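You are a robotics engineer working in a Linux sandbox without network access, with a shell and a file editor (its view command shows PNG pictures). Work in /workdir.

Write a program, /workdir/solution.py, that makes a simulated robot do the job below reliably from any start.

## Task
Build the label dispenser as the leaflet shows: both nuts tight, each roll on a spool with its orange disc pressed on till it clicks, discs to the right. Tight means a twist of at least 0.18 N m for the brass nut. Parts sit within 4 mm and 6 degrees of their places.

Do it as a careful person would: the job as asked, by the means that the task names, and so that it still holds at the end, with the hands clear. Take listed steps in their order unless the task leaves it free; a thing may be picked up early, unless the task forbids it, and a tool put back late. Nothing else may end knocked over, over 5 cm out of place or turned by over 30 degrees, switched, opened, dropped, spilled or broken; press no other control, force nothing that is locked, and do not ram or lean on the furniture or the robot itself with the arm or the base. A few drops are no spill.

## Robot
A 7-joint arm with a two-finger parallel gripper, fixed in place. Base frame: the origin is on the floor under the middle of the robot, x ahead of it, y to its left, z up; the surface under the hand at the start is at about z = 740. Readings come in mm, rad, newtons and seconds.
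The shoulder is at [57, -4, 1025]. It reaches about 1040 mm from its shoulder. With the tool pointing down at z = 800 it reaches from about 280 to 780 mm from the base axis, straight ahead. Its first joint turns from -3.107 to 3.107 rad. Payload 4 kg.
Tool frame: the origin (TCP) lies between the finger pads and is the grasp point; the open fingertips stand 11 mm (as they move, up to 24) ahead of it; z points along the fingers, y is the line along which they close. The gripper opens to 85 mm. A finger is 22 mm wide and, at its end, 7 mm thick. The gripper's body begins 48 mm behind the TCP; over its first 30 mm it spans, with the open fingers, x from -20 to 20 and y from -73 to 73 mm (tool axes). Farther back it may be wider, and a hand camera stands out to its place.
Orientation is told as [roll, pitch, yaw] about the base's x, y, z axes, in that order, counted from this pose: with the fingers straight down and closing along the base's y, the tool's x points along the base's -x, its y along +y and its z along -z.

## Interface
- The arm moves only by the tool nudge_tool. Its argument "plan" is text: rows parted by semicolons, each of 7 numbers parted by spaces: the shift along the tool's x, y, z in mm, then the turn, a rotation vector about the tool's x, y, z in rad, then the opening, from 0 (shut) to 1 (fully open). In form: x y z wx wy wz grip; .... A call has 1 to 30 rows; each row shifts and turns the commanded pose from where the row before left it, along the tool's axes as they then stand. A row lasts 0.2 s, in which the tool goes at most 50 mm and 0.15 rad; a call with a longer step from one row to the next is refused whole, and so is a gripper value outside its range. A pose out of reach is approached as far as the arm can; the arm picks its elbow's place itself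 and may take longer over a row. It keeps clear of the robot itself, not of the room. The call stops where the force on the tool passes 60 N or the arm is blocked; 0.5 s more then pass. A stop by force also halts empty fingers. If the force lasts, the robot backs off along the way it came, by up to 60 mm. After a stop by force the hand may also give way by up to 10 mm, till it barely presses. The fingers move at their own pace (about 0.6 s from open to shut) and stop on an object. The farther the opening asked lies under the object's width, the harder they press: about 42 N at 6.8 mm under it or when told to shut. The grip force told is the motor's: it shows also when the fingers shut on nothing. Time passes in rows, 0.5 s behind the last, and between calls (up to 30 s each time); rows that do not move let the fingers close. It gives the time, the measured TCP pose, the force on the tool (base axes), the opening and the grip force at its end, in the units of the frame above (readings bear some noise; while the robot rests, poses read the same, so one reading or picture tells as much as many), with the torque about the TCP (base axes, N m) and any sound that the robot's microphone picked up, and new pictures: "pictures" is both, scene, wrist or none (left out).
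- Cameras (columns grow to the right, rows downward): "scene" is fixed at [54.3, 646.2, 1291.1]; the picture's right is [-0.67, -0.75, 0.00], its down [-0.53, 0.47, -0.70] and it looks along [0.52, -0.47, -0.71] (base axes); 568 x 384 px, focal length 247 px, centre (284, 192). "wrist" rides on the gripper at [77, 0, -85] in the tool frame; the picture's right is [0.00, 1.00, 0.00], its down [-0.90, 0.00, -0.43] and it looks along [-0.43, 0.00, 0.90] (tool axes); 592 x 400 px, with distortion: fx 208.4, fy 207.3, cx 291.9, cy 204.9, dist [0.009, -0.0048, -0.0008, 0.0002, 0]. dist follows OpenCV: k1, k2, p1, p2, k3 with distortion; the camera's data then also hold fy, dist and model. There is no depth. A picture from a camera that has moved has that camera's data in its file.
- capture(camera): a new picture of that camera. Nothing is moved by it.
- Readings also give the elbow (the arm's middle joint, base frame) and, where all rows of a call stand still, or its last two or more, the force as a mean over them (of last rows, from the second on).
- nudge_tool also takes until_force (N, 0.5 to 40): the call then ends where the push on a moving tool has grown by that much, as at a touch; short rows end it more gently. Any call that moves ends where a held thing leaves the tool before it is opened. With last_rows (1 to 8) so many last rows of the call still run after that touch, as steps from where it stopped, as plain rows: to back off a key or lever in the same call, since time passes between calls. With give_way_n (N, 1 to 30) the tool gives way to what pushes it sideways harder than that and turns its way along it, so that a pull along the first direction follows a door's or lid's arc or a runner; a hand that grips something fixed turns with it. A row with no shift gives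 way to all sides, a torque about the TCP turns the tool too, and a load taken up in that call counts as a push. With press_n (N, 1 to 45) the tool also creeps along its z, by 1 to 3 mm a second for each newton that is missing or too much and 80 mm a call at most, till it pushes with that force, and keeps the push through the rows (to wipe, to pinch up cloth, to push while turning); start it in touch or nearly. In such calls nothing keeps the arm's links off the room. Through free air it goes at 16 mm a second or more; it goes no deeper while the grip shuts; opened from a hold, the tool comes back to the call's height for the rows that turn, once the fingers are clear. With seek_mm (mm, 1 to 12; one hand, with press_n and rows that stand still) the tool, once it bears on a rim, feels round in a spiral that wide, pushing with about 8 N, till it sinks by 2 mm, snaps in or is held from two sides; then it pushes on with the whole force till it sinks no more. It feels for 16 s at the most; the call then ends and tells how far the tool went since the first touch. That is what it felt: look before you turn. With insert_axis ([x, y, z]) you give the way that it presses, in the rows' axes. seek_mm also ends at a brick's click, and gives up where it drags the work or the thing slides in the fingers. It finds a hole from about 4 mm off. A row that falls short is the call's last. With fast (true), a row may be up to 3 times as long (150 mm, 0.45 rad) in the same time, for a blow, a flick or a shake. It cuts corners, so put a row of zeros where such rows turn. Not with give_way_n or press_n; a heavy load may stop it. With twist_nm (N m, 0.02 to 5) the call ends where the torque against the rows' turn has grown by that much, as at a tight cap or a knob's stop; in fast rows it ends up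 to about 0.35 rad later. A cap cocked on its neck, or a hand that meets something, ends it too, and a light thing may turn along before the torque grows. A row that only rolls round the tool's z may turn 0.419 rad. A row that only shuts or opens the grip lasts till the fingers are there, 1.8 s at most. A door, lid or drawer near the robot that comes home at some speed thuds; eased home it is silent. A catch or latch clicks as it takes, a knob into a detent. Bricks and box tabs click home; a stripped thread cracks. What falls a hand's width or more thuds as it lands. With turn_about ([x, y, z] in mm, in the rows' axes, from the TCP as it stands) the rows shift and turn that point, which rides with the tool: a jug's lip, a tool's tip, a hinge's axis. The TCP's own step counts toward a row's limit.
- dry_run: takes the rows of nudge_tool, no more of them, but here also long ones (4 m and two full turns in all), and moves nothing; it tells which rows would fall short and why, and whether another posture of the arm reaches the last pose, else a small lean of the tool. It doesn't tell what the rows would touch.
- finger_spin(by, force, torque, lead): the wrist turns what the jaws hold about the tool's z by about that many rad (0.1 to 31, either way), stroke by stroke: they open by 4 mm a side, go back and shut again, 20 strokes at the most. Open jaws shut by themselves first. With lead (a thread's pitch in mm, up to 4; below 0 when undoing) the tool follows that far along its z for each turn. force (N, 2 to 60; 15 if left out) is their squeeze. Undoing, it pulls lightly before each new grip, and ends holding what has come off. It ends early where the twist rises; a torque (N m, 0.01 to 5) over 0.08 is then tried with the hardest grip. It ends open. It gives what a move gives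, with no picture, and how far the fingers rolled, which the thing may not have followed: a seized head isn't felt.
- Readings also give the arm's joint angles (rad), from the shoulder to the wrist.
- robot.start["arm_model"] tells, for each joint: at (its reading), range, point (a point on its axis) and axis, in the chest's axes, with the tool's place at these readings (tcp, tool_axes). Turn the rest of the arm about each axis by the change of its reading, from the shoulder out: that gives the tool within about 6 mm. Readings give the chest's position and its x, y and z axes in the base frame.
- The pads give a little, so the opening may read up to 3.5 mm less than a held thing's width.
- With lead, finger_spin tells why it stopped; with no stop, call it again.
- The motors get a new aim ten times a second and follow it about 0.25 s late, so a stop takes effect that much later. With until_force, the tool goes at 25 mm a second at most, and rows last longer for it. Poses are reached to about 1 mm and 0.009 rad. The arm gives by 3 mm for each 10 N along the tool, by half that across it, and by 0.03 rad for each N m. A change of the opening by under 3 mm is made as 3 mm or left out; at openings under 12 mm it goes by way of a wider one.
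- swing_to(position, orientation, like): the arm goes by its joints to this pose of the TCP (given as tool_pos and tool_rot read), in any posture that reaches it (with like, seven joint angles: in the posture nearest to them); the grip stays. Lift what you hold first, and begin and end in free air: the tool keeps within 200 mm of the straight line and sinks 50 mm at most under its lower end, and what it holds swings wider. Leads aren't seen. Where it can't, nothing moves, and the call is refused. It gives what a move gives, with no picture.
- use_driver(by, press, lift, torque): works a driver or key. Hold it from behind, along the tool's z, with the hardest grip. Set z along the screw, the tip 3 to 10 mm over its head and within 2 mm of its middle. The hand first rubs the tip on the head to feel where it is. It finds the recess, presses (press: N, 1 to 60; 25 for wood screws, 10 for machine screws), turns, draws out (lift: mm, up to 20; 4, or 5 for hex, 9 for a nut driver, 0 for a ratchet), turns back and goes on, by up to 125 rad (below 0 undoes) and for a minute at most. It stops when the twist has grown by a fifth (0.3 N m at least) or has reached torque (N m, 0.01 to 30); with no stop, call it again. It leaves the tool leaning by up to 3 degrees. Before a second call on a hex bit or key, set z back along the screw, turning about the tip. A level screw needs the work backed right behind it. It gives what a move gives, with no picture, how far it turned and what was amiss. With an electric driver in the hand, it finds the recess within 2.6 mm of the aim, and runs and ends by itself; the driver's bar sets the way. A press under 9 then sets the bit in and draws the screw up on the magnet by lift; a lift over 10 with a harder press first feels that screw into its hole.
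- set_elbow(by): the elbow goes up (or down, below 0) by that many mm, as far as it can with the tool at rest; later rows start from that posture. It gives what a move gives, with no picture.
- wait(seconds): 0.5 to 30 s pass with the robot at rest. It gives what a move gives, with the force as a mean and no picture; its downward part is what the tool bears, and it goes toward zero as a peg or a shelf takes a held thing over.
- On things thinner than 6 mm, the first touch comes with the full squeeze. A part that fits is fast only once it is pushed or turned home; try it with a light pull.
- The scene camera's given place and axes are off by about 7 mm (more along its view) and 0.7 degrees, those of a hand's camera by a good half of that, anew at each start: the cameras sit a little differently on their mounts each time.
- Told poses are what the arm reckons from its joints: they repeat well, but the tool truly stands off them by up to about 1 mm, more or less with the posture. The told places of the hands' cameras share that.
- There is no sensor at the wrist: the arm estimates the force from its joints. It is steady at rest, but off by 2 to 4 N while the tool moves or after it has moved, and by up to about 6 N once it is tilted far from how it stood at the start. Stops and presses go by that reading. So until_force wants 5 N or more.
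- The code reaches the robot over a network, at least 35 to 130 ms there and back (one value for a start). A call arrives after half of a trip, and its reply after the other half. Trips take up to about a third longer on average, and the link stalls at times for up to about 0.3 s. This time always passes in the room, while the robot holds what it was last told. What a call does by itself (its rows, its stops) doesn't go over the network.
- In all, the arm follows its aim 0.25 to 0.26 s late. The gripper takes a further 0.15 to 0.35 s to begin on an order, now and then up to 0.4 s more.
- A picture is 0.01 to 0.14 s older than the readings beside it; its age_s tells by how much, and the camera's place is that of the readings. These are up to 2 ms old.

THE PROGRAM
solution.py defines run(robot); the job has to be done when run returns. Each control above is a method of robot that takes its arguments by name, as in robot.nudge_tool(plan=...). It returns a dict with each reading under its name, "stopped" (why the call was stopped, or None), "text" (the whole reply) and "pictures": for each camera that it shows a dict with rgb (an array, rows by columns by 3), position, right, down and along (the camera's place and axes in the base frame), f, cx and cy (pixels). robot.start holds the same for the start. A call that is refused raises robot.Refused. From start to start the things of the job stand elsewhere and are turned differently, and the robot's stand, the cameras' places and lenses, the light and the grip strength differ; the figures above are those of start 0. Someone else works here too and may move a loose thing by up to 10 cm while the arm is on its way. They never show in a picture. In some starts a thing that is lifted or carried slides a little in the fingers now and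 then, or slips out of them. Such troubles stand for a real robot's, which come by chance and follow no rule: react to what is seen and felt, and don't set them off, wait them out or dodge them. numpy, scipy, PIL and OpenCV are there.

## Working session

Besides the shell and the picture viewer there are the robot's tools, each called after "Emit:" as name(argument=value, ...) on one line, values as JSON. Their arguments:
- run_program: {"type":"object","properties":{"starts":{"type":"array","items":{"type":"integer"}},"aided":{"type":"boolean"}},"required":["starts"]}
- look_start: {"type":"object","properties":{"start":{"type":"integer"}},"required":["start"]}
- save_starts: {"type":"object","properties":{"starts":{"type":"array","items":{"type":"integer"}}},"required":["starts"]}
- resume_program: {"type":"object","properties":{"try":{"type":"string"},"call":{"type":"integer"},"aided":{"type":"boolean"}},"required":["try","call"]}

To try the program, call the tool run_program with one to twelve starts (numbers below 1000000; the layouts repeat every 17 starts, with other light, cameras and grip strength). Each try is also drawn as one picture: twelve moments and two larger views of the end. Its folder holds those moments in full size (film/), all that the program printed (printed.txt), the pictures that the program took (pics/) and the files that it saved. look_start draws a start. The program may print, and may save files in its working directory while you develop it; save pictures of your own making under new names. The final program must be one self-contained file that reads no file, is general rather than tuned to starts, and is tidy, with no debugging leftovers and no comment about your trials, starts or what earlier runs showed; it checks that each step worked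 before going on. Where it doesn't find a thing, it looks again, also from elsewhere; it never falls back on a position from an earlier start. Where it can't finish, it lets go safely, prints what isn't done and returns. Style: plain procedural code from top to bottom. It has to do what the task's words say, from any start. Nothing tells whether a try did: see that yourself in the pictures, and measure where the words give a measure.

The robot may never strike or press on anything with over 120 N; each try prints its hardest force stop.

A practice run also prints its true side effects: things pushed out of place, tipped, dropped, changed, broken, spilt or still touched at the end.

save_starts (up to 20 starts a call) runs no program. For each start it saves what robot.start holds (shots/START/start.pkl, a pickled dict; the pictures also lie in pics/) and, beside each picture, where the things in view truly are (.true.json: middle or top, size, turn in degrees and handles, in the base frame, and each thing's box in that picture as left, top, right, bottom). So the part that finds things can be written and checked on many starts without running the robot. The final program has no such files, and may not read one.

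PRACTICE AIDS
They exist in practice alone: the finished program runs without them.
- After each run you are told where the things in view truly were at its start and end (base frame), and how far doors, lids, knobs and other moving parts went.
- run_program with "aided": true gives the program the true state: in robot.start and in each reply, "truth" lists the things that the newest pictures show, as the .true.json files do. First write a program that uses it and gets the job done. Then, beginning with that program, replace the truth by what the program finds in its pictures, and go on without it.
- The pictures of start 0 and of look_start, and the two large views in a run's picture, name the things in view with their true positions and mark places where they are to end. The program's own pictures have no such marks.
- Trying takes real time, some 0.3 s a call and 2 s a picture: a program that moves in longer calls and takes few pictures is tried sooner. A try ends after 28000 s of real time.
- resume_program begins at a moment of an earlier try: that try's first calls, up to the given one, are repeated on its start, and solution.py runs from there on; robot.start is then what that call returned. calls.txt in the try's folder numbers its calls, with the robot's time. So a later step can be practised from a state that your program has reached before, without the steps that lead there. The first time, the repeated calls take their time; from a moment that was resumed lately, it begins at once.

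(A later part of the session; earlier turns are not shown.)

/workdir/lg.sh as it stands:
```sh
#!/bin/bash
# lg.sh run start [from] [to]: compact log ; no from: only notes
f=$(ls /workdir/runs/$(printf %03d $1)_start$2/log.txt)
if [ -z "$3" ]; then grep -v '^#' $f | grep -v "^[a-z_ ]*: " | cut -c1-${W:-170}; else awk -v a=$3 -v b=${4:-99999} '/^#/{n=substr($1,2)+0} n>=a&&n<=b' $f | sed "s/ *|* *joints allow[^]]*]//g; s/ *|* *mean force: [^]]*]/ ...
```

```bash
cd /workdir && cat src/h_skills.py
```

```text
# ---------------------------------------------------------------- keeping track

# Places to look from, in the base's frame: x, y, height, and the camera's turn from the back.
STATIONS = ((0, -20, 220, 0), (-270, 20, 200, 0), (-240, -200, 170, 0), (0, -180, 170, 0),
            (-40, 0, 140, 1.5), (40, 0, 140, -1.5), (290, 50, 220, 0), (290, -130, 220, 0))
MORE_STATIONS = ((-300, 100, 230, 0), (-370, -90, 200, 0.8), (-120, -280, 170, 0), (150, -260, 170, 0),
                 (380, -200, 240, -0.8), (380, 40, 260, -0.5), (-150, -90, 150, 0.6), (170, -70, 160, -0.6))


def look_over(B, stations):
    """Pictures of the table round the base, which stands at B."""
    return [look_from(viewpoint(apply(B, (x, y, 0)), height, heading(B[:3, 1]) + turn)) for x, y, height, turn in stations]


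def look_round(place):
    """Pictures of a place from three sides, from as low as is safe."""
    B, views = S["base"]["T"], []
    for turn in (1.3, 0, -1.3):
        for more in range(0, 170, 10):
            T = viewpoint(place + more / 400 * (B[:3, 3] - place), 130 + more, heading(B[:3, 1]) + turn)
            if not exposure(T):
                break
        views.append(look_from(T))
    return views


def load_of(anchor):
    return [part for part in S["parts"] if part["on"] is anchor]


def move_anchor(anchor, T):
    """Notes a new pose for the base or the holder, and so for all that stands on it."""
    change = T @ inv(anchor["T"])
    for part in [anchor, *load_of(anchor)]:
        part["T"] = change @ part["T"]


def follow(view, anchor, play):
    """Fits the base or the holder anew, up to play from where it was."""
    old = anchor["T"]
    model = [(name, inv(old) @ T) for part in [anchor, *load_of(anchor)] for name, T in pieces_of(part)]
    others = pieces_of(S["held"]) if S["held"] else []
    new, quality = fit([view], model, old, (play, play, 0, 0, 0, 0.003 * play), others=others, reach=int(3 + 2 * play))
    log('follow', anchor['kind'], xyz(new) - xyz(old), round(quality, 2))
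    if quality < 0.3:
        raise Trouble(f"the {anchor['kind']} is not where it was")
    move_anchor(anchor, new)


def least_score(kind):
    return 0.2 if kind == "steel rod" else 0.33


def best_match(views, part):
    """(score, pose) of a part that rests as it did: in its old place, unless one close by is clearly better."""
    kind, old = part["kind"], part["T"]
    T, score = judge(views, kind, old, around(old[:3, 3], part))
    log('again', kind, xyz(T) - xyz(old), round(score, 2))
    for other_score, other in candidates(views[:1], kind, 1, part, old[:3, 3], 130, views[1:]):
        if other_score > max(score + 0.08, SURE):
            score, T = other_score, other
            log('better', round(score, 2), xyz(T))
    if KINDS[kind][2] == np.pi and T[:3, 0] @ old[:3, 0] < 0:
        T = T @ pose(turn=np.pi * Z)
    return score, T


def seek(views, kind, half, lifts, best):
    """Searches the views for a part that lies anyhow, and looks closer at what they suggest.
    Gives the (score, pose) of a find that clearly beats best, or else best."""
    tries = best_of([guess for view in views for guess in guesses(view, kind, aim_of(view), half, lifts)], 16)
    for hint, T in best_of([settle([view for view in views if sees(view, middle_of(kind, T))], kind, T) for _, T in tries], 3):
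        log('   hint', round(hint, 2), middle_of(kind, T), round(np.degrees(tilt_of(T))))
        if hint > max(best[0] + 0.05, 0.2):
            found = settle(look_round(middle_of(kind, T)), kind, T)
            if found[0] > max(best[0] + 0.1, least_score(kind)):
                best = found
    return best


def locate(part):
    """Finds a part that may have fallen or been moved: where it was, else close by, else anywhere on the table."""
    kind, was = part["kind"], part["T"]
    part["lost"] = True
    views = look_round(middle_of(kind, was))
    score, T = settle(views, kind, was)
    log('locate', kind, round(score, 2), (inv(was) @ T)[:3, 3], round(np.degrees(tilt_of(inv(was) @ T))))
    if score < 0.5:
        score, T = seek(views, kind, 170, (0, 14, 28, 42, 56), (score, T))
    if score < least_score(kind):
        score, T = seek(look_over(S["base"]["T"], STATIONS), kind, 230, (0, 18), (score, T))
    if score < 0.6 * least_score(kind):
        raise Unfinished(f"the {kind} is nowhere to be seen")
    part["lost"] = False
    if not alike_poses(T, was, kind, 4.5):
        part.update(on=None, strayed=True)
    if part["on"] is None:
        flat = turned_about(T, middle_of(kind, T), between(T[:3, 2], Z))
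        flat = shifted(flat, (TABLE - points_of(kind, flat)[:, 2].min()) * Z)
        part["T"] = flat if alike_poses(T, flat, kind, 3.5) else T
    log('located', kind, round(score, 2), middle_of(kind, T), round(xyz(T)[3]), round(np.degrees(tilt_of(T))), 'on' if part['on'] else 'loose'); tr(kind)


def inspect():
    """Checks all parts against new pictures, and finds those that are no longer in their places."""
    views = look_over(S["base"]["T"], STATIONS)
    for part in [S["base"], S["holder"], *(part for part in S["parts"] if not part["fixed"])]:
        kind, place = part["kind"], part["T"][:3, 3]
        near = sorted((view for view in views if sees(view, place)), key=lambda view: norm(aim_of(view) - place))
        if part["fixed"]:
            score, T = best_match(near, part)
            if score < 0.6 * least_score(kind):
                raise Unfinished(f"the {kind} is nowhere to be seen")
            move_anchor(part, T)
        else:
            T, score = judge(near, kind, part["T"], around(place, part))
            part["lost"] |= part is S["busy"] or score < least_score(kind) or not alike_poses(T, part["T"], kind, 4.5)
            if part['lost'] or score < 0.4: log('  check', kind, round(score, 2), xyz(T) - xyz(part['T']), part['lost'])
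    for part in sorted(S["parts"], key=lambda part: part is S["busy"]):
        if part["lost"]:
            locate(part)
    S["busy"] = None


# ---------------------------------------------------------------- taking and placing

def vantage(part, grip):
    """A pose for looking at a part, turned as the grip is."""
    length = np.ptp(points_of(part["kind"], np.eye(4)), axis=0).max()
    T = part["T"] @ grip["pose"] @ pose((-20, 0, -45 - 0.3 * length))
    return in_range(within_reach(overhead(T), part["T"][:3, 3]))


def approach(part, grip):
    """Brings the open fingers to just above the part, making sure on the way that it is still there."""
    kind, before = part["kind"], part["T"]
    score, T = best_match([look_from(vantage(part, grip))], part)
    if score > SURE:
        part["T"] = T
    if score <= SURE or not alike_poses(T, before, kind, 6):
        locate(part)
        if not alike_poses(part["T"], before, kind, 6):
            raise Trouble(f"the {kind} is not where it was")
    T = within_reach(part["T"] @ grip["pose"], part["T"][:3, 3])
    top = obstacle_points(T[:3, 3], None)
    top = top[np.linalg.norm(top[:, :2] - T[:2, 3], axis=1) < 70, 2].max()
    travel(overhead(T), grip["opening"])
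    move(shifted(T, (top + 6 - lowest_tip(T, grip["width"])) * Z), within=1.5)
    close, score = judge([look()], kind, part["T"], around(T[:3, 3], part), 2.0)
    log('close', xyz(close) - xyz(part['T']), round(score, 2))
    if score > 0.6 * least_score(kind) and alike_poses(close, part["T"], kind, 4):
        part["T"] = close


def take(part, grip):
    """Grips the part and notes how it lies between the fingers."""
    if grip["cost"] == np.inf:
        raise Unfinished(f"the {part['kind']} is out of reach")
    log('take', part['kind'], xyz(part['T']), 'cost', round(grip['cost'], 1), 'w', grip.get('width'), 'tilt', round(np.degrees(norm(lean_and_azimuth(part['T'] @ grip['pose'])[0]))))
    S.update(busy=part, clicked=False)
    approach(part, grip)
    S["failed"].append(within_reach(part["T"] @ grip["pose"], part["T"][:3, 3]))
    left = lower(S["failed"][-1], step=5)
    log('left', round(left, 1), 'off', round(off(S["failed"][-1]), 1))
    if left > 3:
        raise Trouble(f"the fingers met something at the {part['kind']}")
    set_fingers(0)
    log('width', S['width'])
    if not -4 < S["width"] - grip["width"] < 2.5:
        raise Trouble(f"the {part['kind']} is not between the fingers")
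    S["failed"].pop()
    miss = inv(S["tool"]) @ part["T"] @ grip["pose"]
    S.update({"held": part, "grip": grip, "gripped width": S["width"],
              "in hand": pose(miss[:3, 3] * (1, 0, 1), turn_of(miss) * Y) @ inv(grip["pose"])})
    part.update(on=None, home=part["T"])
    map_relief()


def check_hold(view):
    """Finds out whether the held part has slid in the fingers, and where to."""
    part, tool = S["held"], view["tool"]
    model, spot = KINDS[part["kind"]][0], tool @ pose((fingertip(S["width"]) - 10) * Z)
    T, quality = fit([view], model, tool @ S["in hand"], (2, 0.4, 0, 0, 0, 0.003), spot, reach=6)
    slid, slid_quality = fit([view], model, tool @ S["in hand"], (7, 0.6, 7, 0, 0.12, 0.005), spot, reach=18)
    seen = scan(view, model, T, 2, ())
    ch = [inv(spot) @ A @ inv(tool @ S["in hand"]) @ spot for A in (T, slid)]
    log('   in hand', part['kind'], ch[0][:2, 3], round(quality, 2), '|', ch[1][:3, 3], round(np.degrees(turn_of(ch[1]))[1], 1), round(slid_quality, 2), 'px', seen and round(np.percentile(abs(misfit([seen], slid)), 80), 1))
    if seen and slid_quality > quality + 0.15 and np.percentile(abs(misfit([seen], slid)), 80) > 1.8:
        log('SLID')
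        T = slid
    part["T"], S["in hand"] = T, inv(tool) @ T


def bring(anchor, place, gap):
    """Carries the held part to gap above its place on the anchor, checks both by picture, and lines them up.
    Gives the tool's pose with the part in its place."""
    aim, alike = anchor["T"] @ place, S["grip"]["alike"]
    index = easiest([aim @ G for G in alike], S["width"] + 6, obstacle_points(aim[:3, 3], None), aim[:3, 3])[1]
    twin = alike[index] @ inv(S["grip"]["pose"])
    over = shifted(within_reach(aim @ twin @ inv(S["in hand"]), aim[:3, 3]), (gap + 12) * Z)
    if off(over) < 15:
        move(over)
    else:
        travel(over)
    view = look()
    check_hold(view)
    follow(view, anchor, 2.0)
    aim = anchor["T"] @ place
    seat = within_reach(aim @ twin @ inv(S["in hand"]), aim[:3, 3])
    move(shifted(seat, gap * Z), within=0.6)
    return seat


def insert(anchor, place, depth, caught):
    """Sets the held part into its place, depth below the opening's rim. Where it stops higher than caught above
    that place, it feels for the opening, then lifts, looks and tries again."""
    for _ in range(3):
        seat = bring(anchor, place, depth + 5)
        left = lower(seat, 4.0)
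        log('seated', round(left, 2))
        if left > 2.5:
            left = lower(seat, 4.0, force=10)
            log('pushed', round(left, 2))
        if left > caught:
            nudge([S["aim"]], press_n=9, seek_mm=4, insert_axis=(-S["aim"][2, :3]).tolist())
            left = S["tool"][2, 3] - seat[2, 3]
            log('sought', round(left, 2), S['tool'][:2, 3] - seat[:2, 3])
        if left <= caught:
            return
        move(shifted(seat, (depth + 17) * Z))
    raise Trouble(f"the {S['held']['kind']} does not go in")


def let_go(spare=6):
    """Opens the fingers a little and draws them up and clear."""
    S["held"]["T"] = S["tool"] @ S["in hand"]
    S["held"] = None
    set_fingers(S["gripped width"] + spare)
    rise(35)


def put_down(home):
    """Sets the held part down in a pose."""
    T = within_reach(home @ inv(S["in hand"]), home[:3, 3])
    travel(shifted(T, 20 * Z))
    lower(T, 8.0)
    let_go(9)


def confirm(part, anchor, place):
    """Checks by picture that the part lies in its place, and notes it there."""
    kind, near = part["kind"], (anchor["T"] @ place)[:3, 3]
    view = look_from(within_reach(overhead(S["tool"] @ pose((-20, 0, -25))), near))
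    follow(view, anchor, 6.0)
    aim, model, others = anchor["T"] @ place, KINDS[kind][0], around(near, part)
    part.update(T=aim, on=anchor)
    snug, quality = fit([view], model, aim, (1.5, 1.5, 1.5, 0, 0, 0.01), others=others, reach=4)
    loose, loose_quality = fit([view], model, aim, (6, 6, 6, 0.07, 0.07, 0.05), others=others, reach=12)
    log('confirm', kind, (inv(aim) @ snug)[:3, 3], round(quality, 2), '|', (inv(aim) @ loose)[:3, 3], np.degrees(turn_of(inv(aim) @ loose)), round(loose_quality, 2))
    if quality < 0.35 or not alike_poses(snug, aim, kind, 4.5) or loose_quality > quality + 0.12 and not alike_poses(loose, aim, kind, 4):
        locate(part)
    if part["on"] is None:
        raise Trouble(f"the {kind} is not in its place")
    S["busy"] = None


def set_right(part):
    """Pinches a fallen part, turns it as upright as the hand can, and sets it down on a free spot."""
    take(part, choose_pinch(part))
    part["home"] = free_spot()
    put_down(part["home"])
    locate(part)
    part["strayed"] = False


def fit_part(kind, anchor, place, depth, caught):
    """Sees to it that a part of a kind sits in its place on the anchor. Gives that part."""
    for _ in range(6):
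        aim = anchor["T"] @ place
        for part in parts(kind):
            if part["on"] is not anchor and alike_poses(part["T"], aim, kind, 3):
                part.update(T=aim, on=anchor)
            if part["on"] is anchor and alike_poses(part["T"], aim, kind, 9):
                return part
        choices = [(part, choose_grip(part, aim)) for part in parts(kind) if part["on"] is not anchor]
        part, grip = min(choices, key=lambda c: (not c[0]["strayed"], c[1]["cost"] + 0.02 * norm((c[0]["T"] - aim)[:3, 3])))
        fallen = tilt_of(part["T"]) > (0.5 if kind == "spool" else 0.15) or part["strayed"] and grip["cost"] > CRAMPED
        if fallen and sort_of(kind) in PINCHES:
            set_right(part)
        else:
            take(part, grip)
            insert(anchor, place, depth, caught)
            let_go()
            confirm(part, anchor, place)
    raise Trouble(f"the {kind} does not stand up")


def free_hand():
    """Puts back whatever is in the fingers and lifts them clear."""
    if S["held"]:
        try:
            put_down(S["held"]["home"])
        except Trouble as trouble:
            print(f"While putting a part back, {trouble}.")
    S["held"] = None
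    set_fingers(S["width"] + 8)
    nudge(glide(S["aim"], overhead(S["aim"]), 25.0))


# ---------------------------------------------------------------- the nuts

NUT_CLEAR = 39.0        # the opening that lets the fingers swing round a nut
TIGHT = 0.18            # N m; the pads slip over the nut's flutes before they can do the thread harm


def stroke_poses(nut, count):
    """The tool's poses along one clockwise stroke on a nut, and the stroke's angle. Upright, the camera keeps to the
    side, away from the leaflet; where the arm is too short for that, the hand leans back and swings round the nut."""
    centre = nut["T"][:3, 3]
    for tilt in np.radians((0, 10, 13, 16, 19, 22)):
        azimuth, sweep = (outward(centre), 1.5) if tilt else (heading(S["base"]["T"][:3, 1]) - 1.65, 1.9)
        depth = (5.5 - 11 * np.sin(tilt)) / np.cos(tilt) - fingertip(GRIPS["nut"][0])
        T = hand(centre + 9.5 * Z, azimuth) @ pose(turn=tilt * Y) @ pose(depth * Z)
        poses = [turned_about(T, centre, angle * Z) for angle in np.linspace(sweep / 2, -sweep / 2, count)]
        if max(norm(arm_to(T)) for T in poses) < FARTHEST + 4:
            break
    return poses, sweep


def straddle(nut):
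    """Sets the open fingers down round a nut on its stud."""
    T = stroke_poses(nut, 2)[0][-1]
    follow(look_from(within_reach(overhead(T @ pose((-20, 0, -40))), nut["T"][:3, 3])), S["base"], 8.0)
    T = stroke_poses(nut, 2)[0][-1]
    move(shifted(T, 30 * Z), NUT_CLEAR)
    move(shifted(T, 15 * Z), within=1.0)
    if lower(T) > 2.5:
        raise Trouble("the fingers met something at the nut")


def turns_left(nut):
    return (nut["T"][2, 3] - TABLE - NUT_SEAT) / PITCH


def screw(nut, turns):
    """Turns the nut between the fingers down, stroke by stroke."""
    for _ in range(round(turns * 2 * np.pi / stroke_poses(nut, 2)[1])):
        poses, sweep = stroke_poses(nut, 15)
        unhindered = nudge([S["aim"]] + poses[-2::-1] + poses, [NUT_CLEAR] * 15 + [0] * 15)
        log('stroke', S["reply"]["wrist_torque"][2], S["reply"]["force"], S["width"])
        if not unhindered or abs(S["width"] - GRIPS["nut"][0]) > 3:
            raise Trouble("the nut is not between the fingers")
        nut["T"] = shifted(nut["T"], -PITCH * min(sweep / (2 * np.pi), turns_left(nut)) * Z)
        nut["fixed"] = turns_left(nut) < 4.5
    set_fingers(NUT_CLEAR)


def holding_twist(nut):
    """The twist with which the nut resists the fingers. Single readings are rough, so the highest of several short
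    turns are set against those of the same turns with open fingers."""
    poses = stroke_poses(nut, 21)[0]
    highest = []
    for opening in (NUT_CLEAR, 0):
        nudge(poses[19:11:-1] + [poses[12]], [NUT_CLEAR] * 8 + [opening])
        twists = []
        for T in poses[13:]:
            nudge([T])
            twists.append(S["reply"]["wrist_torque"][2])
        log('twists', opening, np.array(twists))
        highest.append(np.mean(sorted(twists)[-3:]))
    set_fingers(NUT_CLEAR)
    return highest[1] - highest[0]


def run_down(nut):
    """Turns a nut down to half a turn short of the bar."""
    if turns_left(nut) > 1:
        straddle(nut)
        screw(nut, turns_left(nut) - 0.5)
        rise(35)


def tighten(nut):
    """Turns a nut until it resists as a tight one does."""
    straddle(nut)
    screw(nut, turns_left(nut) + 0.4)
    for turns in (0.3, 0.3, 0.6, 1, 2, 3):
        twist = holding_twist(nut)
        log('holding', round(twist, 2))
        if twist >= TIGHT:
            return rise(35)
        screw(nut, turns)
    raise Trouble("the nut does not get tight")


def check_down(nut):
    """Checks by picture that a nut has gone down to the bar."""
    place = nut["T"][:3, 3]
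    T, quality = fit(look_round(place), single("nut"), nut["T"], (2, 2, 6, 0, 0, 0), others=around(place, nut))
    log('down', T[:3, 3] - place, round(quality, 2)); tr('nut')
    if T[2, 3] - place[2] > 3.5:
        nut["T"] = shifted(nut["T"], (T[2, 3] - place[2]) * Z)
        raise Trouble("the nut is not down on the bar")


# ---------------------------------------------------------------- the spools

def seat_spools():
    """Stands each loose spool in a free hole of the holder."""
    holder = S["holder"]
    for spool in parts("spool"):
        flange = apply(inv(holder["T"]) @ spool["T"], 10 * Z)
        if tilt_of(spool["T"]) < 0.1 and min(norm(flange - (x, 0, HOLE_FLOOR + 10)) for x in HOLES) < 3.5:
            spool.update(T=holder["T"] @ pose((*flange[:2], HOLE_FLOOR)), on=holder)
    while any(spool["on"] is None for spool in parts("spool")):
        taken = [(inv(holder["T"]) @ part["T"])[0, 3] for part in load_of(holder)]
        free = [x for x in HOLES if all(abs(x - other) > 20 for other in taken)]
        loose = [spool["T"][:3, 3] for spool in parts("spool") if spool["on"] is None]
        x = max(free, key=lambda x: min(norm(apply(holder["T"], x * X) - place) for place in loose))
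        fit_part("spool", holder, pose((x, 0, HOLE_FLOOR)), 8, 3)


def press_disc(disc, home):
    """Pushes the disc down to home with a fingertip on either side of the spool's pin, till it clicks."""
    opening, place = GRIPS["press"][0], home[:3, 3]
    tools = [home @ G for alike in grips("press") for G in alike]
    T = within_reach(tools[easiest(tools, opening, obstacle_points(place, disc), place)[1]], place)
    travel(shifted(T, 25 * Z), opening)
    move(shifted(T, 18 * Z), within=1.0)
    log('touch', lower(T))
    for force in (30, 40):
        if not S["clicked"]:
            lower(T, 16.0, 2.0, force)
            log('press', force, S['tool'][2, 3] - T[2, 3], S['clicked'])
    if not S["clicked"]:
        raise Trouble("the disc does not click")


def load_spool(colour):
    """Puts a roll and a disc on the foremost spool, which makes a unit of the three."""
    seat_spools()
    holder, roll = S["holder"], parts(colour + " roll")[0]
    spool = min(parts("spool"), key=lambda spool: (norm((spool["T"] - roll["T"])[:2, 3]) > 6,
                                                   (inv(S["base"]["T"]) @ spool["T"])[1, 3]))
    place = inv(holder["T"]) @ spool["T"]
    fit_part(colour + " roll", holder, place @ pose(ROLL_SEAT * Z), 54, 20)
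    spool["fixed"] = True
    disc = fit_part("disc", holder, place @ pose((DISC_SEAT + 1.5) * Z), 23, 12)
    press_disc(disc, holder["T"] @ place @ pose(DISC_SEAT * Z))
    forget(spool, roll, disc)
    add_part(colour + " unit", holder["T"] @ place, holder)
    rise(35)
```

```bash
cd /workdir && cat dev.py sh.py ed.py; ./lg.sh 18 27 | tail -70
```

```text
import glob, pickle, os
for _f in sorted(glob.glob('/workdir/src/[a-y]_*.py')): exec(compile(open(_f).read(), _f, 'exec'))
np.set_printoptions(suppress=True, precision=2, linewidth=170)
def load(run): return pickle.load(open(glob.glob(f'/workdir/runs/{run}*/shots.pkl')[0], 'rb'))
def over(view, model, T, sc=3, crop=None, others=(), gamma=0.7):
    im = cv2.resize((255*(view['rgb'][:, :, ::-1]/255.)**gamma).astype('uint8'), None, fx=sc, fy=sc, interpolation=cv2.INTER_CUBIC)
    e = outline(placed(model, T), camera(view)[:3, 3], others); a = project(view, e[:, :3]); fr = sample(view['free'], a) > 0.9 if len(a) else []
    b = project(view, e[:, :3] + e[:, 3:]*0.3) - a; b /= np.linalg.norm(b, axis=1, keepdims=True) + 1e-9; a = (a + 0.5)*sc - 0.5
    for q, t, f in zip(a, b, fr):
        if abs(q).max() < 5000: cv2.line(im, tuple(np.int32(np.round((q - t*1.5)*16))), tuple(np.int32(np.round((q + t*1.5)*16))), (0, 0, 255) if f else (255, 0, 0), 1, cv2.LINE_AA, 4)
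    if crop and len(a):
        w, h = crop if isinstance(crop, tuple) else (crop, crop); half = np.array([w, h])//2
        c = np.clip(np.median(a, 0).astype(int), half, np.array(im.shape[1::-1]) - half); im = im[c[1]-half[1]:c[1]+half[1], c[0]-half[0]:c[0]+half[0]]
    return im.copy()
def label(im, t): cv2.putText(im, str(t), (3, 14), 0, 0.45, (0, 255, 255), 1); return im
def out(ims, cols, f='/workdir/tmp/a.png'):
    h = max(i.shape[0] for i in ims); w = max(i.shape[1] for i in ims)
    ims = [cv2.copyMakeBorder(i, 0, h-i.shape[0], 0, w-i.shape[1], cv2.BORDER_CONSTANT) for i in ims]
    while len(ims) % cols: ims.append(np.zeros_like(ims[0]))
    cv2.imwrite(f, np.vstack([np.hstack(ims[i:i+cols]) for i in range(0, len(ims), cols)]))
def one(name): return [(name, np.eye(4))]
def at(x, y, z, yaw=0): return pose((x, y, z), np.radians(yaw)*Z)
def xyz(T): return np.r_[T[:3, 3], np.degrees(heading(T[:3, 0]))]
def tune(name, make, P, cases, steps=(0.8, 0.4, 0.2, 0.1), spread=(1, 1, 0, 0, 0, 0)):
    """cases: [views, T, others]"""
    P = dict(P)
    def score(P):
        SHAPES[name] = make(**P); tot = 0; n = 0
        for views, T, others in cases:
            for v in views:
                s = scan(v, one(name), T, 3, others)
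                if s: tot += (s['strength']*np.exp(-0.5*(s['offset']/0.6)**2)).max(1).sum(); n += len(s['at'])
        return tot/n
    for st in steps:
        SHAPES[name] = make(**P)
        for c in cases: c[1], q = fit(c[0], one(name), c[1], spread, others=c[2], reach=4)
        best = score(P)
        for rep in range(2):
            for k in P:
                for d in (st, -st):
                    while True:
                        Q = dict(P); Q[k] = round(Q[k] + d, 2); s = score(Q)
                        if s > best: best, P = s, Q
                        else: break
    SHAPES[name] = make(**P); print(name, round(best, 3), P, [xyz(c[1]) for c in cases]); return P
import json, time
def truth(s): return json.load(open(f'/workdir/shots/{s % 17}/pics/000_scene.true.json'))['things']
def shots(run, start=''):
    f = open(sorted(glob.glob(f'/workdir/runs/{int(run):03d}_start{start if start != "" else "*"}/shots.pkl'))[0], 'rb'); o = []
    while True:
        try: o.append(pickle.load(f))
        except EOFError: return o
def vw(s):
    S['eye'] = s['state'].get('eye', pose((76.6, 0, -84.3), -0.4451 * Y) @ pose(turn=np.pi / 2 * Z))
    return make_view(s['pic'], s['width'])
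log = print
def plain(s, sc=1.0, t=''):
    return label(cv2.resize((255*(s['pic']['rgb'][:, :, ::-1]/255.)**0.75).astype('uint8'), None, fx=sc, fy=sc, interpolation=cv2.INTER_AREA if sc < 1 else cv2.INTER_CUBIC), t)
import sys
from dev import *
# sh.py run start scale cols idx...
sh = shots(sys.argv[1], sys.argv[2]); idx = [int(i) for i in sys.argv[5:]] or range(len(sh))
out([plain(sh[i], float(sys.argv[3]), f"{i} {sh[i]['name'][-40:]}") for i in idx], int(sys.argv[4]))
def sub(f, a, b):
    s = open('/workdir/src/' + f).read(); assert s.count(a) == 1, (f, a, s.count(a)); open('/workdir/src/' + f, 'w').write(s.replace(a, b))
def cut(f, a, b, new):
    """replace from marker a up to (not including) marker b (None: end)"""
    s = open('/workdir/src/' + f).read(); i = s.index(a); j = len(s) if b is None else s.index(b, i); open('/workdir/src/' + f, 'w').write(s[:i] + new + s[j:])
TRUTH [(436, 455, 775, 39, 90), (454, 474, 780, -136, 93)]
DONE the side plates
DONE the locking bar
DONE the nuts
take rubber rod [453.48 474.06 779.86 129.45] cost 84.5 w 10.0 tilt 33
again rubber rod [ 0.25 -0.39  0.   -0.12] 0.57
close [-0.05  0.08  0.   -0.06] 0.59
left 6.5 off 6.7
TROUBLE the fingers met something at the rubber rod
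again base [-0.25  0.39  0.    0.04] 0.38
again holder [-0.21 -0.16  0.   -0.03] 0.89
  check rubber rod 0.53 [-0.08  0.43  0.    0.08] True
  check steel rod 0.25 [-3.01 -0.82  0.    0.03] False
  check red unit 0.36 [0.89 0.91 0.   0.61] False
  check blue unit 0.35 [-0.87  1.23  0.    0.38] False
locate rubber rod 0.53 [ 0.51 -0.19  0.06] 0
located rubber rod 0.53 [453.5  474.27 779.9 ] 129 28 loose
TRUTH [(436, 455, 775, -141, 90), (454, 474, 780, -136, 93)]
DONE the side plates
DONE the locking bar
DONE the nuts
take rubber rod [453.46 474.25 779.97 129.4 ] cost 90.9 w 10.0 tilt 38
again rubber rod [ 1.52  1.7   0.   -1.31] 0.35
locate rubber rod 0.54 [-0.03 -0.08  0.18] 0
located rubber rod 0.54 [453.5  474.25 780.09] 129 28 loose
TRUTH [(436, 455, 775, -141, 90), (454, 474, 780, -136, 93)]
close [-0.27  0.13  0.   -0.28] 0.57
left 7.2 off 7.2
TROUBLE the fingers met something at the rubber rod
again base [ 0.01 -0.12  0.   -0.03] 0.37
again holder [ 0.4   0.17  0.   -0.05] 0.92
  check rubber rod 0.49 [ 0.44 -0.17  0.    0.18] True
  check steel rod 0.34 [ 0.48  1.27  0.   -0.01] False
  check red unit 0.37 [0.98 0.92 0.   0.48] False
  check blue unit 0.36 [-0.67  1.42  0.    0.18] False
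locate rubber rod 0.5 [-0.39  0.06 -0.3 ] 0
located rubber rod 0.5 [453.55 474.12 779.82] 129 28 loose
TRUTH [(436, 455, 775, -141, 90), (454, 474, 780, -136, 93)]
DONE the side plates
DONE the locking bar
DONE the nuts
take rubber rod [453.51 474.1  779.89 129.4 ] cost 93.5 w 10.0 tilt 42
again rubber rod [-0.25 -0.48  0.   -0.35] 0.39
locate rubber rod 0.51 [-0.28 -0.19 -0.03] 0
located rubber rod 0.51 [453.86 474.02 779.89] 129 28 loose
TRUTH [(436, 455, 775, -141, 90), (454, 474, 780, -136, 93)]
close [-0.24 -0.57  0.   -0.03] 0.57
left 15.0 off 15.0
TROUBLE the fingers met something at the rubber rod
again base [ 0.13 -0.44  0.    0.03] 0.38
again holder [-0.11 -0.22  0.    0.02] 0.9
  check rubber rod 0.51 [ 0.99  0.08  0.   -0.1 ] True
  check steel rod 0.33 [0.06 1.58 0.   0.11] False
  check red unit 0.35 [ 0.82  1.47  0.   -0.01] False
  check blue unit 0.36 [-0.84  1.39  0.    0.33] False
locate rubber rod 0.45 [-0.32 -0.29 -1.03] 0
   hint 0.46 [454.38 473.61 779.11] 3
   hint 0.45 [454.37 473.61 779.1 ] 3
   hint 0.45 [454.38 473.61 779.11] 3
located rubber rod 0.45 [454.42 473.63 779.13] 129 28 loose
TRUTH [(436, 455, 775, -141, 90), (455, 473, 780, -135, 93)]
DONE the side plates
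DONE the locking bar
DONE the nuts
take rubber rod [454.38 473.61 779.2  129.2 ] cost 96.2 w 10.0 tilt 22
again rubber rod [0.11 0.42 0.   0.  ] 0.41
close [-0.31 -0.12  0.   -0.04] 0.44
left 24.7 off 24.7
TROUBLE the fingers met something at the rubber rod
real 4008 cpu 580
```

```bash
cd /workdir && W=150 ./lg.sh 18 27 | grep -v "^  check\|^again\|^found\|^   hint\|^stroke\|^close\|^left\|^width\|^follow" | head -150
```

```text
mount [-3.37  1.3   2.62] [0.31 0.05 0.36] base [482.68 492.75 740.   -50.53]
take plate [297.02 639.64 740.   -48.36] cost 1.6 w 14.0 tilt 0
   in hand plate [-0.09  0.05] 0.74 | [-0.15  0.06  0.02] 0.1 0.73 px 0.1
seated 0.1
confirm plate [-0.19  0.07 -0.84] 0.72 | [-0.05 -0.01 -0.99] [-0.34 -0.2  -0.1 ] 0.72
take plate [352.46 638.74 740.   -46.9 ] cost 0.7 w 14.0 tilt 10
DROP plate [357.52 587.36 776.4  -47.09]
TROUBLE the plate slipped out of the fingers
locate plate 0.0 [-1.69  0.41  0.42] 2
located plate 0.66 [349.67 632.83 768.53] -45 0 loose
TRUTH [(307, 780, 769, -39, 0), (288, 704, 769, -46, 0), (549, 413, 777, -51, 0), (350, 633, 769, -46, 0)]
take plate [349.67 632.83 740.   -45.49] cost 0.6 w 14.0 tilt 0
   in hand plate [-0.25  0.07] 0.73 | [-0.31  0.2   0.08] 0.0 0.75 px 0.5
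seated -0.0
confirm plate [-0.17  0.45 -0.56] 0.66 | [ 0.04  0.38 -0.76] [-0.67 -0.36  0.23] 0.71
take plate [287.35 703.51 740.   -46.12] cost 4.7 w 14.0 tilt 18
   in hand plate [-0.48  0.1 ] 0.7 | [-0.52  0.11  0.44] -0.4 0.72 px 0.4
seated 7.45
pushed -0.35
confirm plate [-0.36  0.31 -1.19] 0.8 | [-0.14  0.2  -1.3 ] [-0.22 -0.31  0.05] 0.78
take plate [306.41 779.96 740.   -39.04] cost 3.7 w 14.0 tilt 26
   in hand plate [-1.39  0.12] 0.76 | [-1.43  0.16  0.07] -0.1 0.77 px 0.1
seated 6.89
pushed -0.81
confirm plate [-0.24  0.53 -1.32] 0.77 | [-0.07  0.42 -1.49] [-0.16 -0.2  -0.09] 0.77
DONE the side plates
take bar [365.9  377.85 740.   136.82] cost 5.9 w 20.0 tilt 20
   in hand bar [0.31 0.06] 0.85 | [-0.81  0.09 -0.38] 0.7 0.81 px 0.2
seated 5.11
pushed 0.11
confirm bar [ 0.66 -0.17  0.3 ] 0.82 | [ 1.29 -0.17 -0.02] [-0.15  0.68  0.06] 0.84
DONE the locking bar
take nut [121.92 507.28 740.     0.  ] cost 1.1 w 29.4 tilt 14
   in hand nut [0.17 0.17] 0.61 | [ 0.52  0.18 -0.51] -0.0 0.57 px 0.1
seated -0.36
confirm nut [-0.07 -0.03  1.83] 0.76 | [-0.09 -0.02  2.93] [-0.48 -0.21  0.43] 0.78
take nut [101.24 591.3  740.     0.  ] cost 2.2 w 29.4 tilt 14
   in hand nut [-0.2   0.03] 0.61 | [ 0.35  0.03 -0.71] -1.3 0.55 px 0.4
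seated -0.15
confirm nut [-0.45  0.59  3.35] 0.7 | [-0.92  0.51  5.95] [-1.45  1.82 -2.77] 0.7
twists 39.0 [0.06 0.06 0.04 0.06 0.05 0.08 0.09 0.03]
twists 0 [0.28 0.38 0.4  0.31 0.19 0.05 0.4  0.49]
holding 0.35
twists 39.0 [ 0.14  0.16  0.11  0.08 -0.03  0.1   0.13  0.06]
twists 0 [0.34 0.21 0.15 0.34 0.51 0.49 0.45 0.28]
holding 0.34
twists 39.0 [ 0.01 -0.01  0.06  0.11 -0.03  0.05  0.04  0.05]
twists 0 [0.29 0.48 0.42 0.19 0.12 0.05 0.44 0.38]
holding 0.37
down [-0.41 -0.02  0.15] 0.72
TRUTH [(620, 428, 781, 49, 0), (446, 640, 781, 93, 0)]
down [-0.54 -0.17  0.51] 0.73
TRUTH [(620, 428, 781, 49, 0), (446, 640, 781, 93, 0)]
DONE the nuts
take rubber rod [328.89 284.58 757.   132.36] cost 3.5 w 10.0 tilt 14
   in hand rubber rod [-0.12 -0.02] 0.68 | [-1.03  0.13  3.38] 1.9 0.68 px 0.2
seated 0.09
confirm rubber rod [-0.22  0.3  -0.08] 0.5 | [2.9  0.02 1.23] [2.15 2.55 0.33] 0.5
take steel rod [361.41 314.39 757.   132.36] cost 5.4 w 10.0 tilt 14
   in hand steel rod [ 0.47 -0.42] 0.54 | [ 1.49 -0.11  9.62] 2.0 0.58 px 0.7
seated 0.25
confirm steel rod [-0.45 -1.25 -0.6 ] 0.48 | [-9.79  0.57 -7.64] [ 0.84 -5.48 -1.22] 0.51
DONE the rods
take spool [723.78 267.56 741.2   -0.01] cost 1.6 w 24.4 tilt 13
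   in hand spool [-0.08  0.1 ] 0.52 | [-1.59  0.11  1.96] 3.4 0.64 px 1.4
seated 1.22
confirm spool [0.47 0.1  1.04] 0.86 | [0.46 0.1  0.97] [ 0.01 -0.02 -0.4 ] 0.85
take spool [692.32 391.35 743.54  -1.93] cost 2.6 w 24.4 tilt 16
   in hand spool [1.03 0.21] 0.58 | [0.22 0.17 1.09] -1.1 0.88 px 1.1
seated 1.98
confirm spool [-0.76 -0.17  0.58] 0.7 | [-0.87 -0.14  0.75] [-0.05  0.5   1.51] 0.68
take red roll [710.84 146.48 740.     0.  ] cost 1.1 w 51.6 tilt 0
   in hand red roll [-0.28  0.02] 0.86 | [-0.16  0.01 -0.12] 0.1 0.88 px 0.1
seated -0.1
confirm red roll [ 0.16 -0.04  0.28] 0.89 | [ 0.06 -0.17  0.32] [-0.21  0.19 -0.99] 0.89
take disc [520.93 125.77 740.     0.  ] cost 2.8 w 57.0 tilt 0
   in hand disc [0.98 0.01] 0.48 | [ 1.32 -0.16 -0.92] -0.6 0.58 px 1.0
seated -0.1
confirm disc [-0.63 -0.76  1.89] 0.8 | [-0.28 -0.81  2.32] [-0.08 -1.05  2.49] 0.85
touch 1.5164502463111376
press 30 0.3164502463110921 True
take red unit [537.17 231.55 747.3   44.71] cost 5.6 w 51.6 tilt 58
   in hand red unit [ 1.92 -0.52] 0.42 | [0.56 0.03 1.73] 0.8 0.59 px 1.9
SLID
seated -0.83
confirm red unit [-0.4   0.9   1.62] 0.52 | [0.9  0.7  0.65] [-0.24 -2.69  0.45] 0.66
DONE the red roll
take yellow roll [804.66 366.08 740.     0.  ] cost 2.9 w 51.6 tilt 32
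   in hand yellow roll [-0.06  0.02] 0.91 | [-0.07  0.02  0.06] 0.3 0.91 px 0.1
seated -0.23
confirm yellow roll [-0.21  0.38 -0.47] 0.68 | [ 0.02  1.59 -0.2 ] [ 1.87 -0.46  3.1 ] 0.72
take disc [201.32 528.6  740.     0.  ] cost 2.7 w 57.0 tilt 0
   in hand disc [ 0.95 -0.17] 0.4 | [-2.11  0.3   1.43] 0.9 0.62 px 4.3
SLID
seated -1.4
confirm disc [2.75 0.89 1.25] 0.88 | [3.55 0.77 2.38] [ 0.05 -2.44 -3.75] 0.9
touch 1.6164502463110466
press 30 0.4164502463111148 True
take yellow unit [601.22 293.81 747.3   45.57] cost 6.1 w 51.6 tilt 58
   in hand yellow unit [1.06 0.  ] 0.3 | [-1.06  0.34  2.01] 0.5 0.61 px 2.4
SLID
seated -0.92
confirm yellow unit [-0.17  0.26  2.18] 0.59 | [1.24 0.31 1.35] [-0.39 -3.01  0.06] 0.67
DONE the yellow roll
take blue roll [621.64  85.24 740.     0.  ] cost 1.0 w 51.6 tilt 12
   in hand blue roll [0.13 0.08] 0.9 | [ 0.27  0.07 -0.12] 0.4 0.93 px 0.3
seated -0.27
confirm blue roll [ 0.35  0.19 -0.48] 0.84 | [ 0.1  -0.3  -0.47] [-0.77  0.45  1.88] 0.84
take disc [164.31 647.24 740.     0.  ] cost 3.8 w 57.0 tilt 16
   in hand disc [ 0.24 -0.01] 0.64 | [ 0.72  0.08 -1.06] 0.3 0.79 px 0.7
seated 0.27
confirm disc [-2.8   1.33  1.66] 0.69 | [-1.44  1.3   1.98] [-0.22 -4.97  2.84] 0.81
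touch 1.6832671450299586
press 30 0.18326714502995856 True
take blue unit [666.87 359.85 747.3   45.5 ] cost 5.7 w 51.6 tilt 58
   in hand blue unit [ 1.72 -0.49] 0.35 | [-1.21 -0.28  5.85] 1.5 0.59 px 5.8
SLID
seated -1.84
confirm blue unit [-0.28  0.47  2.82] 0.52 | [1.56 0.51 2.06] [-0.23 -3.23  3.34] 0.62
DONE the blue roll
locate rubber rod 0.42 [-1.11  6.74  3.63] 1
located rubber rod 0.42 [460.14 475.85 778.25] -51 1 loose
TRUTH [(436, 455, 775, 39, 90), (456, 471, 775, 39, 90)]
locate blue unit 0.3 [-0.33  1.07  0.64] 1
located blue unit 0.3 [531.82 443.15 793.8 ] 129 91 on
TRUTH [(444, 551, 793, 39, 90), (489, 496, 793, -141, 90), (533, 442, 793, -141, 90)]
TROUBLE the rubber rod has left its place
locate blue unit 0.28 [-0.09  0.9   0.75] 0
located blue unit 0.39 [532.23 442.63 793.79] 150 90 loose
TRUTH [(444, 551, 793, 39, 90), (489, 496, 793, -141, 90), (533, 442, 793, -141, 90)]
DONE the side plates
DONE the locking bar
DONE the nuts
take rubber rod [460.14 475.85 778.33 -50.93] cost 81.4 w 10.0 tilt 20
locate rubber rod 0.39 [-4.11 -0.21 -1.85] 1
located rubber rod 0.39 [457.37 478.92 776.44] -51 0 loose
TRUTH [(436, 455, 775, 39, 90), (456, 471, 775, 39, 90)]
TROUBLE the fingers met something at the rubber rod
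locate rubber rod 0.0 [5.35 3.14 1.06] 0
located rubber rod 0.38 [457.22 479.03 776.71] -51 0 loose
TRUTH [(436, 455, 775, 39, 90), (456, 471, 775, 39, 90)]
DONE the side plates
DONE the locking bar
DONE the nuts
take rubber rod [457.22 479.03 776.79 -50.85] cost 82.6 w 10.0 tilt 15
locate rubber rod 0.38 [5.   0.02 0.08] 0
located rubber rod 0.38 [460.4  475.17 776.81] -51 0 loose
TRUTH [(436, 455, 775, 39, 90), (456, 471, 775, 39, 90)]
TROUBLE the fingers met something at the rubber rod
locate yellow unit 0.32 [-0.28  1.11  0.36] 1
```

```bash
cd /workdir && W=150 ./lg.sh 18 19 | grep -v "^again\|^found\|^   hint\|^close\|^left\|^width" | awk '/DONE the locking bar/{f=1} f' | head -170
```

```text
DONE the locking bar
take nut [199.43 489.39 740.     0.  ] cost 1.7 w 29.4 tilt 20
TROUBLE the nut is not between the fingers
  check nut 0.0 [-0.03  0.03  0.    0.  ] True
locate nut 0.0 [-0.93  0.98  0.59] 1
located nut 0.79 [144.84 516.82 746.44] 0 12 loose
TRUTH [(145, 518, 747, -29, 0), (204, 391, 747, 147, 0)]
DONE the side plates
DONE the locking bar
take nut [144.8  516.82 740.     0.18] cost 5.9 w 29.4 tilt 20
   in hand nut [ 0.5 -0.7] 0.63 | [ 1.64 -0.69 -1.53] 2.6 0.67 px 0.8
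follow base [ 0.08 -1.98  0.    0.09] 0.46
seated -0.13
follow base [-0.01  0.64  0.   -0.37] 0.57
confirm nut [-0.94  0.11  2.64] 0.63 | [-0.9   0.56  4.73] [ 1.29 -0.3   1.64] 0.69
follow base [ 0.36 -0.17  0.    0.13] 0.6
stroke 0.05 [-2.6, 0.5, 1.9] 30.0
stroke -0.05 [-4.8, -0.5, 1.8] 30.0
stroke 0.01 [-9.4, 1.4, 1.3] 30.0
stroke 0.14 [-8.4, 2.4, 2.4] 29.2
stroke -0.03 [-7.5, 5.2, 2.4] 29.2
stroke -0.03 [-9.3, 6.9, 2.4] 29.6
stroke 0.22 [-5.2, 11.2, 0.3] 29.2
stroke 0.32 [-7.8, 9.5, 1.1] 27.6
stroke 0.24 [-5.7, 8.8, 0.7] 27.6
stroke 0.07 [1.0, 10.1, 1.5] 29.2
stroke 0.23 [1.7, 8.3, 1.7] 29.2
stroke 0.05 [4.2, 7.4, 1.1] 29.2
stroke -0.02 [6.1, 5.0, 2.4] 28.9
stroke -0.06 [7.7, 2.7, 0.8] 28.9
stroke 0.01 [7.4, -1.0, 2.1] 28.9
stroke -0.01 [8.9, -4.8, 3.0] 28.9
stroke -0.03 [10.4, -11.0, 4.2] 28.9
stroke 0.22 [6.6, -12.7, 4.2] 26.8
stroke 0.17 [8.3, -10.3, 1.7] 26.8
stroke 0.13 [7.7, -9.5, 2.9] 27.2
stroke 0.05 [7.0, -10.3, 2.2] 27.2
stroke 0.12 [7.1, -10.0, 2.5] 27.9
stroke 0.13 [5.7, -9.8, 2.7] 27.9
take nut [204.57 391.67 740.     0.  ] cost 1.4 w 29.4 tilt 14
   in hand nut [ 0.41 -0.7 ] 0.52 | [ 1.58 -0.8  -1.47] 2.6 0.6 px 0.8
follow base [-0.22  0.84  0.    0.27] 0.25
TROUBLE the base is not where it was
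  check nut 0.74 [ 1.7  -0.17  0.    0.  ] True
  check steel rod 0.4 [-0.27 -1.2   0.   -0.04] False
locate nut 0.68 [ 0.19 -0.42 -1.07] 2
located nut 0.68 [204.22 390.59 746.32] 0 2 loose
TRUTH [(504, 552, 785, -103, 0), (204, 391, 747, 148, 0)]
DONE the side plates
DONE the locking bar
take nut [204.17 390.59 740.     0.05] cost 1.4 w 29.4 tilt 14
   in hand nut [ 0.05 -0.73] 0.56 | [ 0.53 -0.76 -0.42] -1.6 0.56 px 0.3
follow base [-1.33 -1.91  0.    0.63] 0.66
seated -0.29
follow base [ 0.88 -0.29  0.    0.17] 0.58
confirm nut [-0.18 -0.27  1.98] 0.63 | [-0.09 -0.35  4.73] [-2.32  0.05  0.07] 0.69
follow base [-0.75 -0.68  0.    0.02] 0.65
stroke -0.07 [-2.1, 3.6, 1.3] 29.2
stroke -0.03 [-4.7, 1.4, 1.7] 29.2
stroke -0.09 [-8.8, 3.8, 2.1] 29.6
stroke -0.07 [-13.5, 3.6, 4.4] 28.9
stroke 0.0 [-15.3, 4.5, 4.0] 28.9
stroke 0.05 [-13.2, 5.4, 3.8] 28.9
stroke 0.08 [-11.9, 5.6, 2.5] 28.9
stroke 0.11 [-12.6, 6.5, 2.9] 28.9
stroke 0.1 [-12.7, 7.7, 2.5] 29.2
stroke 0.03 [-11.4, 7.2, 2.5] 28.9
stroke 0.06 [-16.2, 5.6, 4.3] 28.9
stroke -0.03 [-14.7, 5.2, 4.5] 28.9
stroke 0.04 [-13.6, 6.2, 3.6] 28.9
stroke 0.0 [-11.3, 7.3, 2.6] 28.9
stroke 0.12 [-8.5, 5.5, 3.2] 29.2
stroke 0.07 [-6.5, 5.4, 2.2] 28.9
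stroke -0.14 [-6.3, 4.2, 1.1] 30.0
stroke 0.09 [-3.4, 3.7, 1.8] 30.0
stroke -0.09 [0.0, 5.4, 1.4] 29.6
stroke -0.11 [6.5, 3.5, 0.7] 29.2
stroke 0.08 [9.8, 1.1, 1.5] 28.9
stroke 0.03 [11.0, -1.3, 0.3] 28.9
stroke -0.01 [11.1, -5.0, 1.3] 28.9
stroke -0.09 [11.1, -7.7, 0.3] 28.9
stroke 0.04 [9.6, -10.1, 1.0] 28.9
stroke -0.07 [7.8, -7.7, 1.6] 28.9
stroke 0.07 [0.4, -7.8, 1.9] 29.2
twists 39.0 [-0.02 -0.05 -0.07 -0.08 -0.15 -0.13  0.04 -0.05]
twists 0 [-0.06 -0.01  0.03 -0.02  0.06  0.12  0.09  0.  ]
holding 0.1
stroke 0.15 [10.3, -1.4, 2.0] 0.0
TROUBLE the nut is not between the fingers
DONE the side plates
DONE the locking bar
follow base [-4.   -4.19  0.   -0.51] 0.67
stroke 0.12 [0.4, 1.2, 1.2] 30.0
stroke 0.05 [-0.4, 2.4, 1.0] 30.0
twists 39.0 [-0.09  0.02  0.05  0.01 -0.06  0.   -0.03 -0.01]
twists 0 [-0.05 -0.04 -0.01 -0.02 -0.07 -0.02 -0.05 -0.14]
holding -0.04
stroke -0.05 [-3.0, 0.7, 1.2] 30.0
twists 39.0 [ 0.02  0.1   0.04 -0.04 -0.01  0.   -0.05 -0.1 ]
twists 0 [ 0.02  0.07 -0.02  0.02 -0.04 -0.15 -0.08 -0.07]
holding -0.02
stroke -0.04 [1.3, 1.7, 0.5] 30.0
twists 39.0 [-0.1  -0.06 -0.06 -0.12 -0.11 -0.18 -0.08  0.  ]
twists 0 [ 0.04 -0.04  0.    0.    0.02  0.07 -0.04  0.01]
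holding 0.08
stroke 0.05 [-1.6, 2.3, 1.1] 30.0
stroke -0.12 [-2.8, 0.0, 2.1] 29.6
stroke -0.05 [-2.5, -0.2, 1.8] 29.2
twists 39.0 [ 0.    0.08  0.12 -0.03 -0.02  0.    0.06  0.08]
twists 0 [-0.09  0.01 -0.03 -0.12 -0.06 -0.12 -0.09 -0.08]
holding -0.12
stroke -0.09 [-1.5, 3.0, 1.1] 29.2
stroke -0.11 [-0.5, 1.6, 0.5] 29.2
stroke 0.04 [-4.4, 1.0, 1.5] 29.2
stroke 0.04 [-3.8, -0.2, 1.4] 29.6
twists 39.0 [ 0.   -0.01 -0.04 -0.16 -0.21 -0.02 -0.06  0.  ]
twists 0 [-0.17 -0.13 -0.04  0.   -0.01  0.11  0.02  0.07]
holding 0.07
stroke 0.35 [-0.6, 3.7, 0.8] 29.6
stroke 0.45 [-1.5, 2.9, 1.1] 29.2
stroke 0.51 [-0.7, 2.8, 1.6] 29.2
stroke 0.48 [0.5, 3.9, 1.2] 29.2
stroke 0.26 [-0.3, 3.0, 0.7] 29.2
stroke 0.24 [2.3, 4.2, 0.5] 28.9
stroke 0.15 [1.5, 4.9, 1.1] 28.9
stroke 0.22 [1.6, 2.7, 0.9] 29.2
twists 39.0 [-0.07 -0.01  0.   -0.06 -0.07 -0.08 -0.07 -0.14]
twists 0 [0.03 0.39 0.37 0.31 0.29 0.15 0.07 0.09]
holding 0.38
follow base [ 0.04  0.19  0.   -0.11] 0.52
stroke 0.23 [-3.9, -6.4, 3.4] 29.6
stroke 0.03 [-3.1, -6.7, 3.5] 29.2
stroke 0.11 [4.8, 3.1, 1.6] 30.0
twists 39.0 [ 0.01 -0.01 -0.07 -0.1  -0.09 -0.07 -0.05  0.02]
twists 0 [-0.01 -0.06 -0.09  0.05  0.12  0.1   0.08  0.03]
holding 0.09
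stroke 0.11 [-1.2, -0.6, 1.5] 29.2
twists 39.0 [ 0.03 -0.03 -0.09 -0.15 -0.1  -0.12 -0.23 -0.21]
twists 0 [0.1  0.01 0.13 0.17 0.09 0.17 0.13 0.18]
holding 0.2
follow base [-0.66  2.12  0.   -0.58] 0.7
stroke 0.37 [-0.3, 0.0, 0.3] 30.0
stroke 0.33 [1.7, 3.2, 0.3] 30.0
twists 39.0 [-0.02 -0.07 -0.08 -0.09 -0.1  -0.05 -0.07  0.01]
twists 0 [ 0.28  0.18 -0.15 -0.03  0.18  0.4   0.42  0.42]
holding 0.43
down [-0.39 -0.12 -1.52] 0.7
TRUTH [(505, 553, 784, 139, 0), (690, 352, 781, -62, 0)]
down [-0.94 -0.87  0.31] 0.54
TRUTH [(505, 553, 784, 139, 0), (690, 352, 781, -62, 0)]
DONE the nuts
take rubber rod [365.66 249.21 757.   137.15] cost 3.5 w 10.0 tilt 14
   in hand rubber rod [-0.71 -0.79] 0.65 | [-1.82 -0.69  1.44] 1.5 0.73 px 0.2
follow base [ 0.75  0.55  0.   -0.14] 0.63
seated 0.24
follow base [-0.26 -0.33  0.    0.23] 0.58
confirm rubber rod [0.79 1.81 0.39] 0.38 | [ 3.06  2.65 -0.31] [-2.82  2.25  0.35] 0.44
take steel rod [395.59 282.04 757.   137.24] cost 5.5 w 10.0 tilt 14
better 0.45 [395.7  279.51 757.   137.31]
   in hand steel rod [-0.97 -0.58] 0.56 | [ 2.3  -0.49  7.91] -0.8 0.63 px 1.4
follow base [ 0.33  0.42  0.   -0.07] 0.57
seated 1.23
follow base [-0.25 -0.39  0.   -0.02] 0.56
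confirm steel rod [ 0.67 -1.32 -0.42] 0.46 | [ 4.59  0.52 -6.27] [1.32 5.78 0.17] 0.39
DONE the rods
take red roll [811.55  94.98 740.     0.  ] cost 1.8 w 51.6 tilt 12
   in hand red roll [-0.04 -0.78] 0.86 | [-0.12 -0.79  0.07] 0.3 0.87 px 0.2
follow holder [ 0.11 -0.39  0.   -0.05] 0.78
seated -0.51
follow holder [0.14 0.12 0.   0.11] 0.62
```

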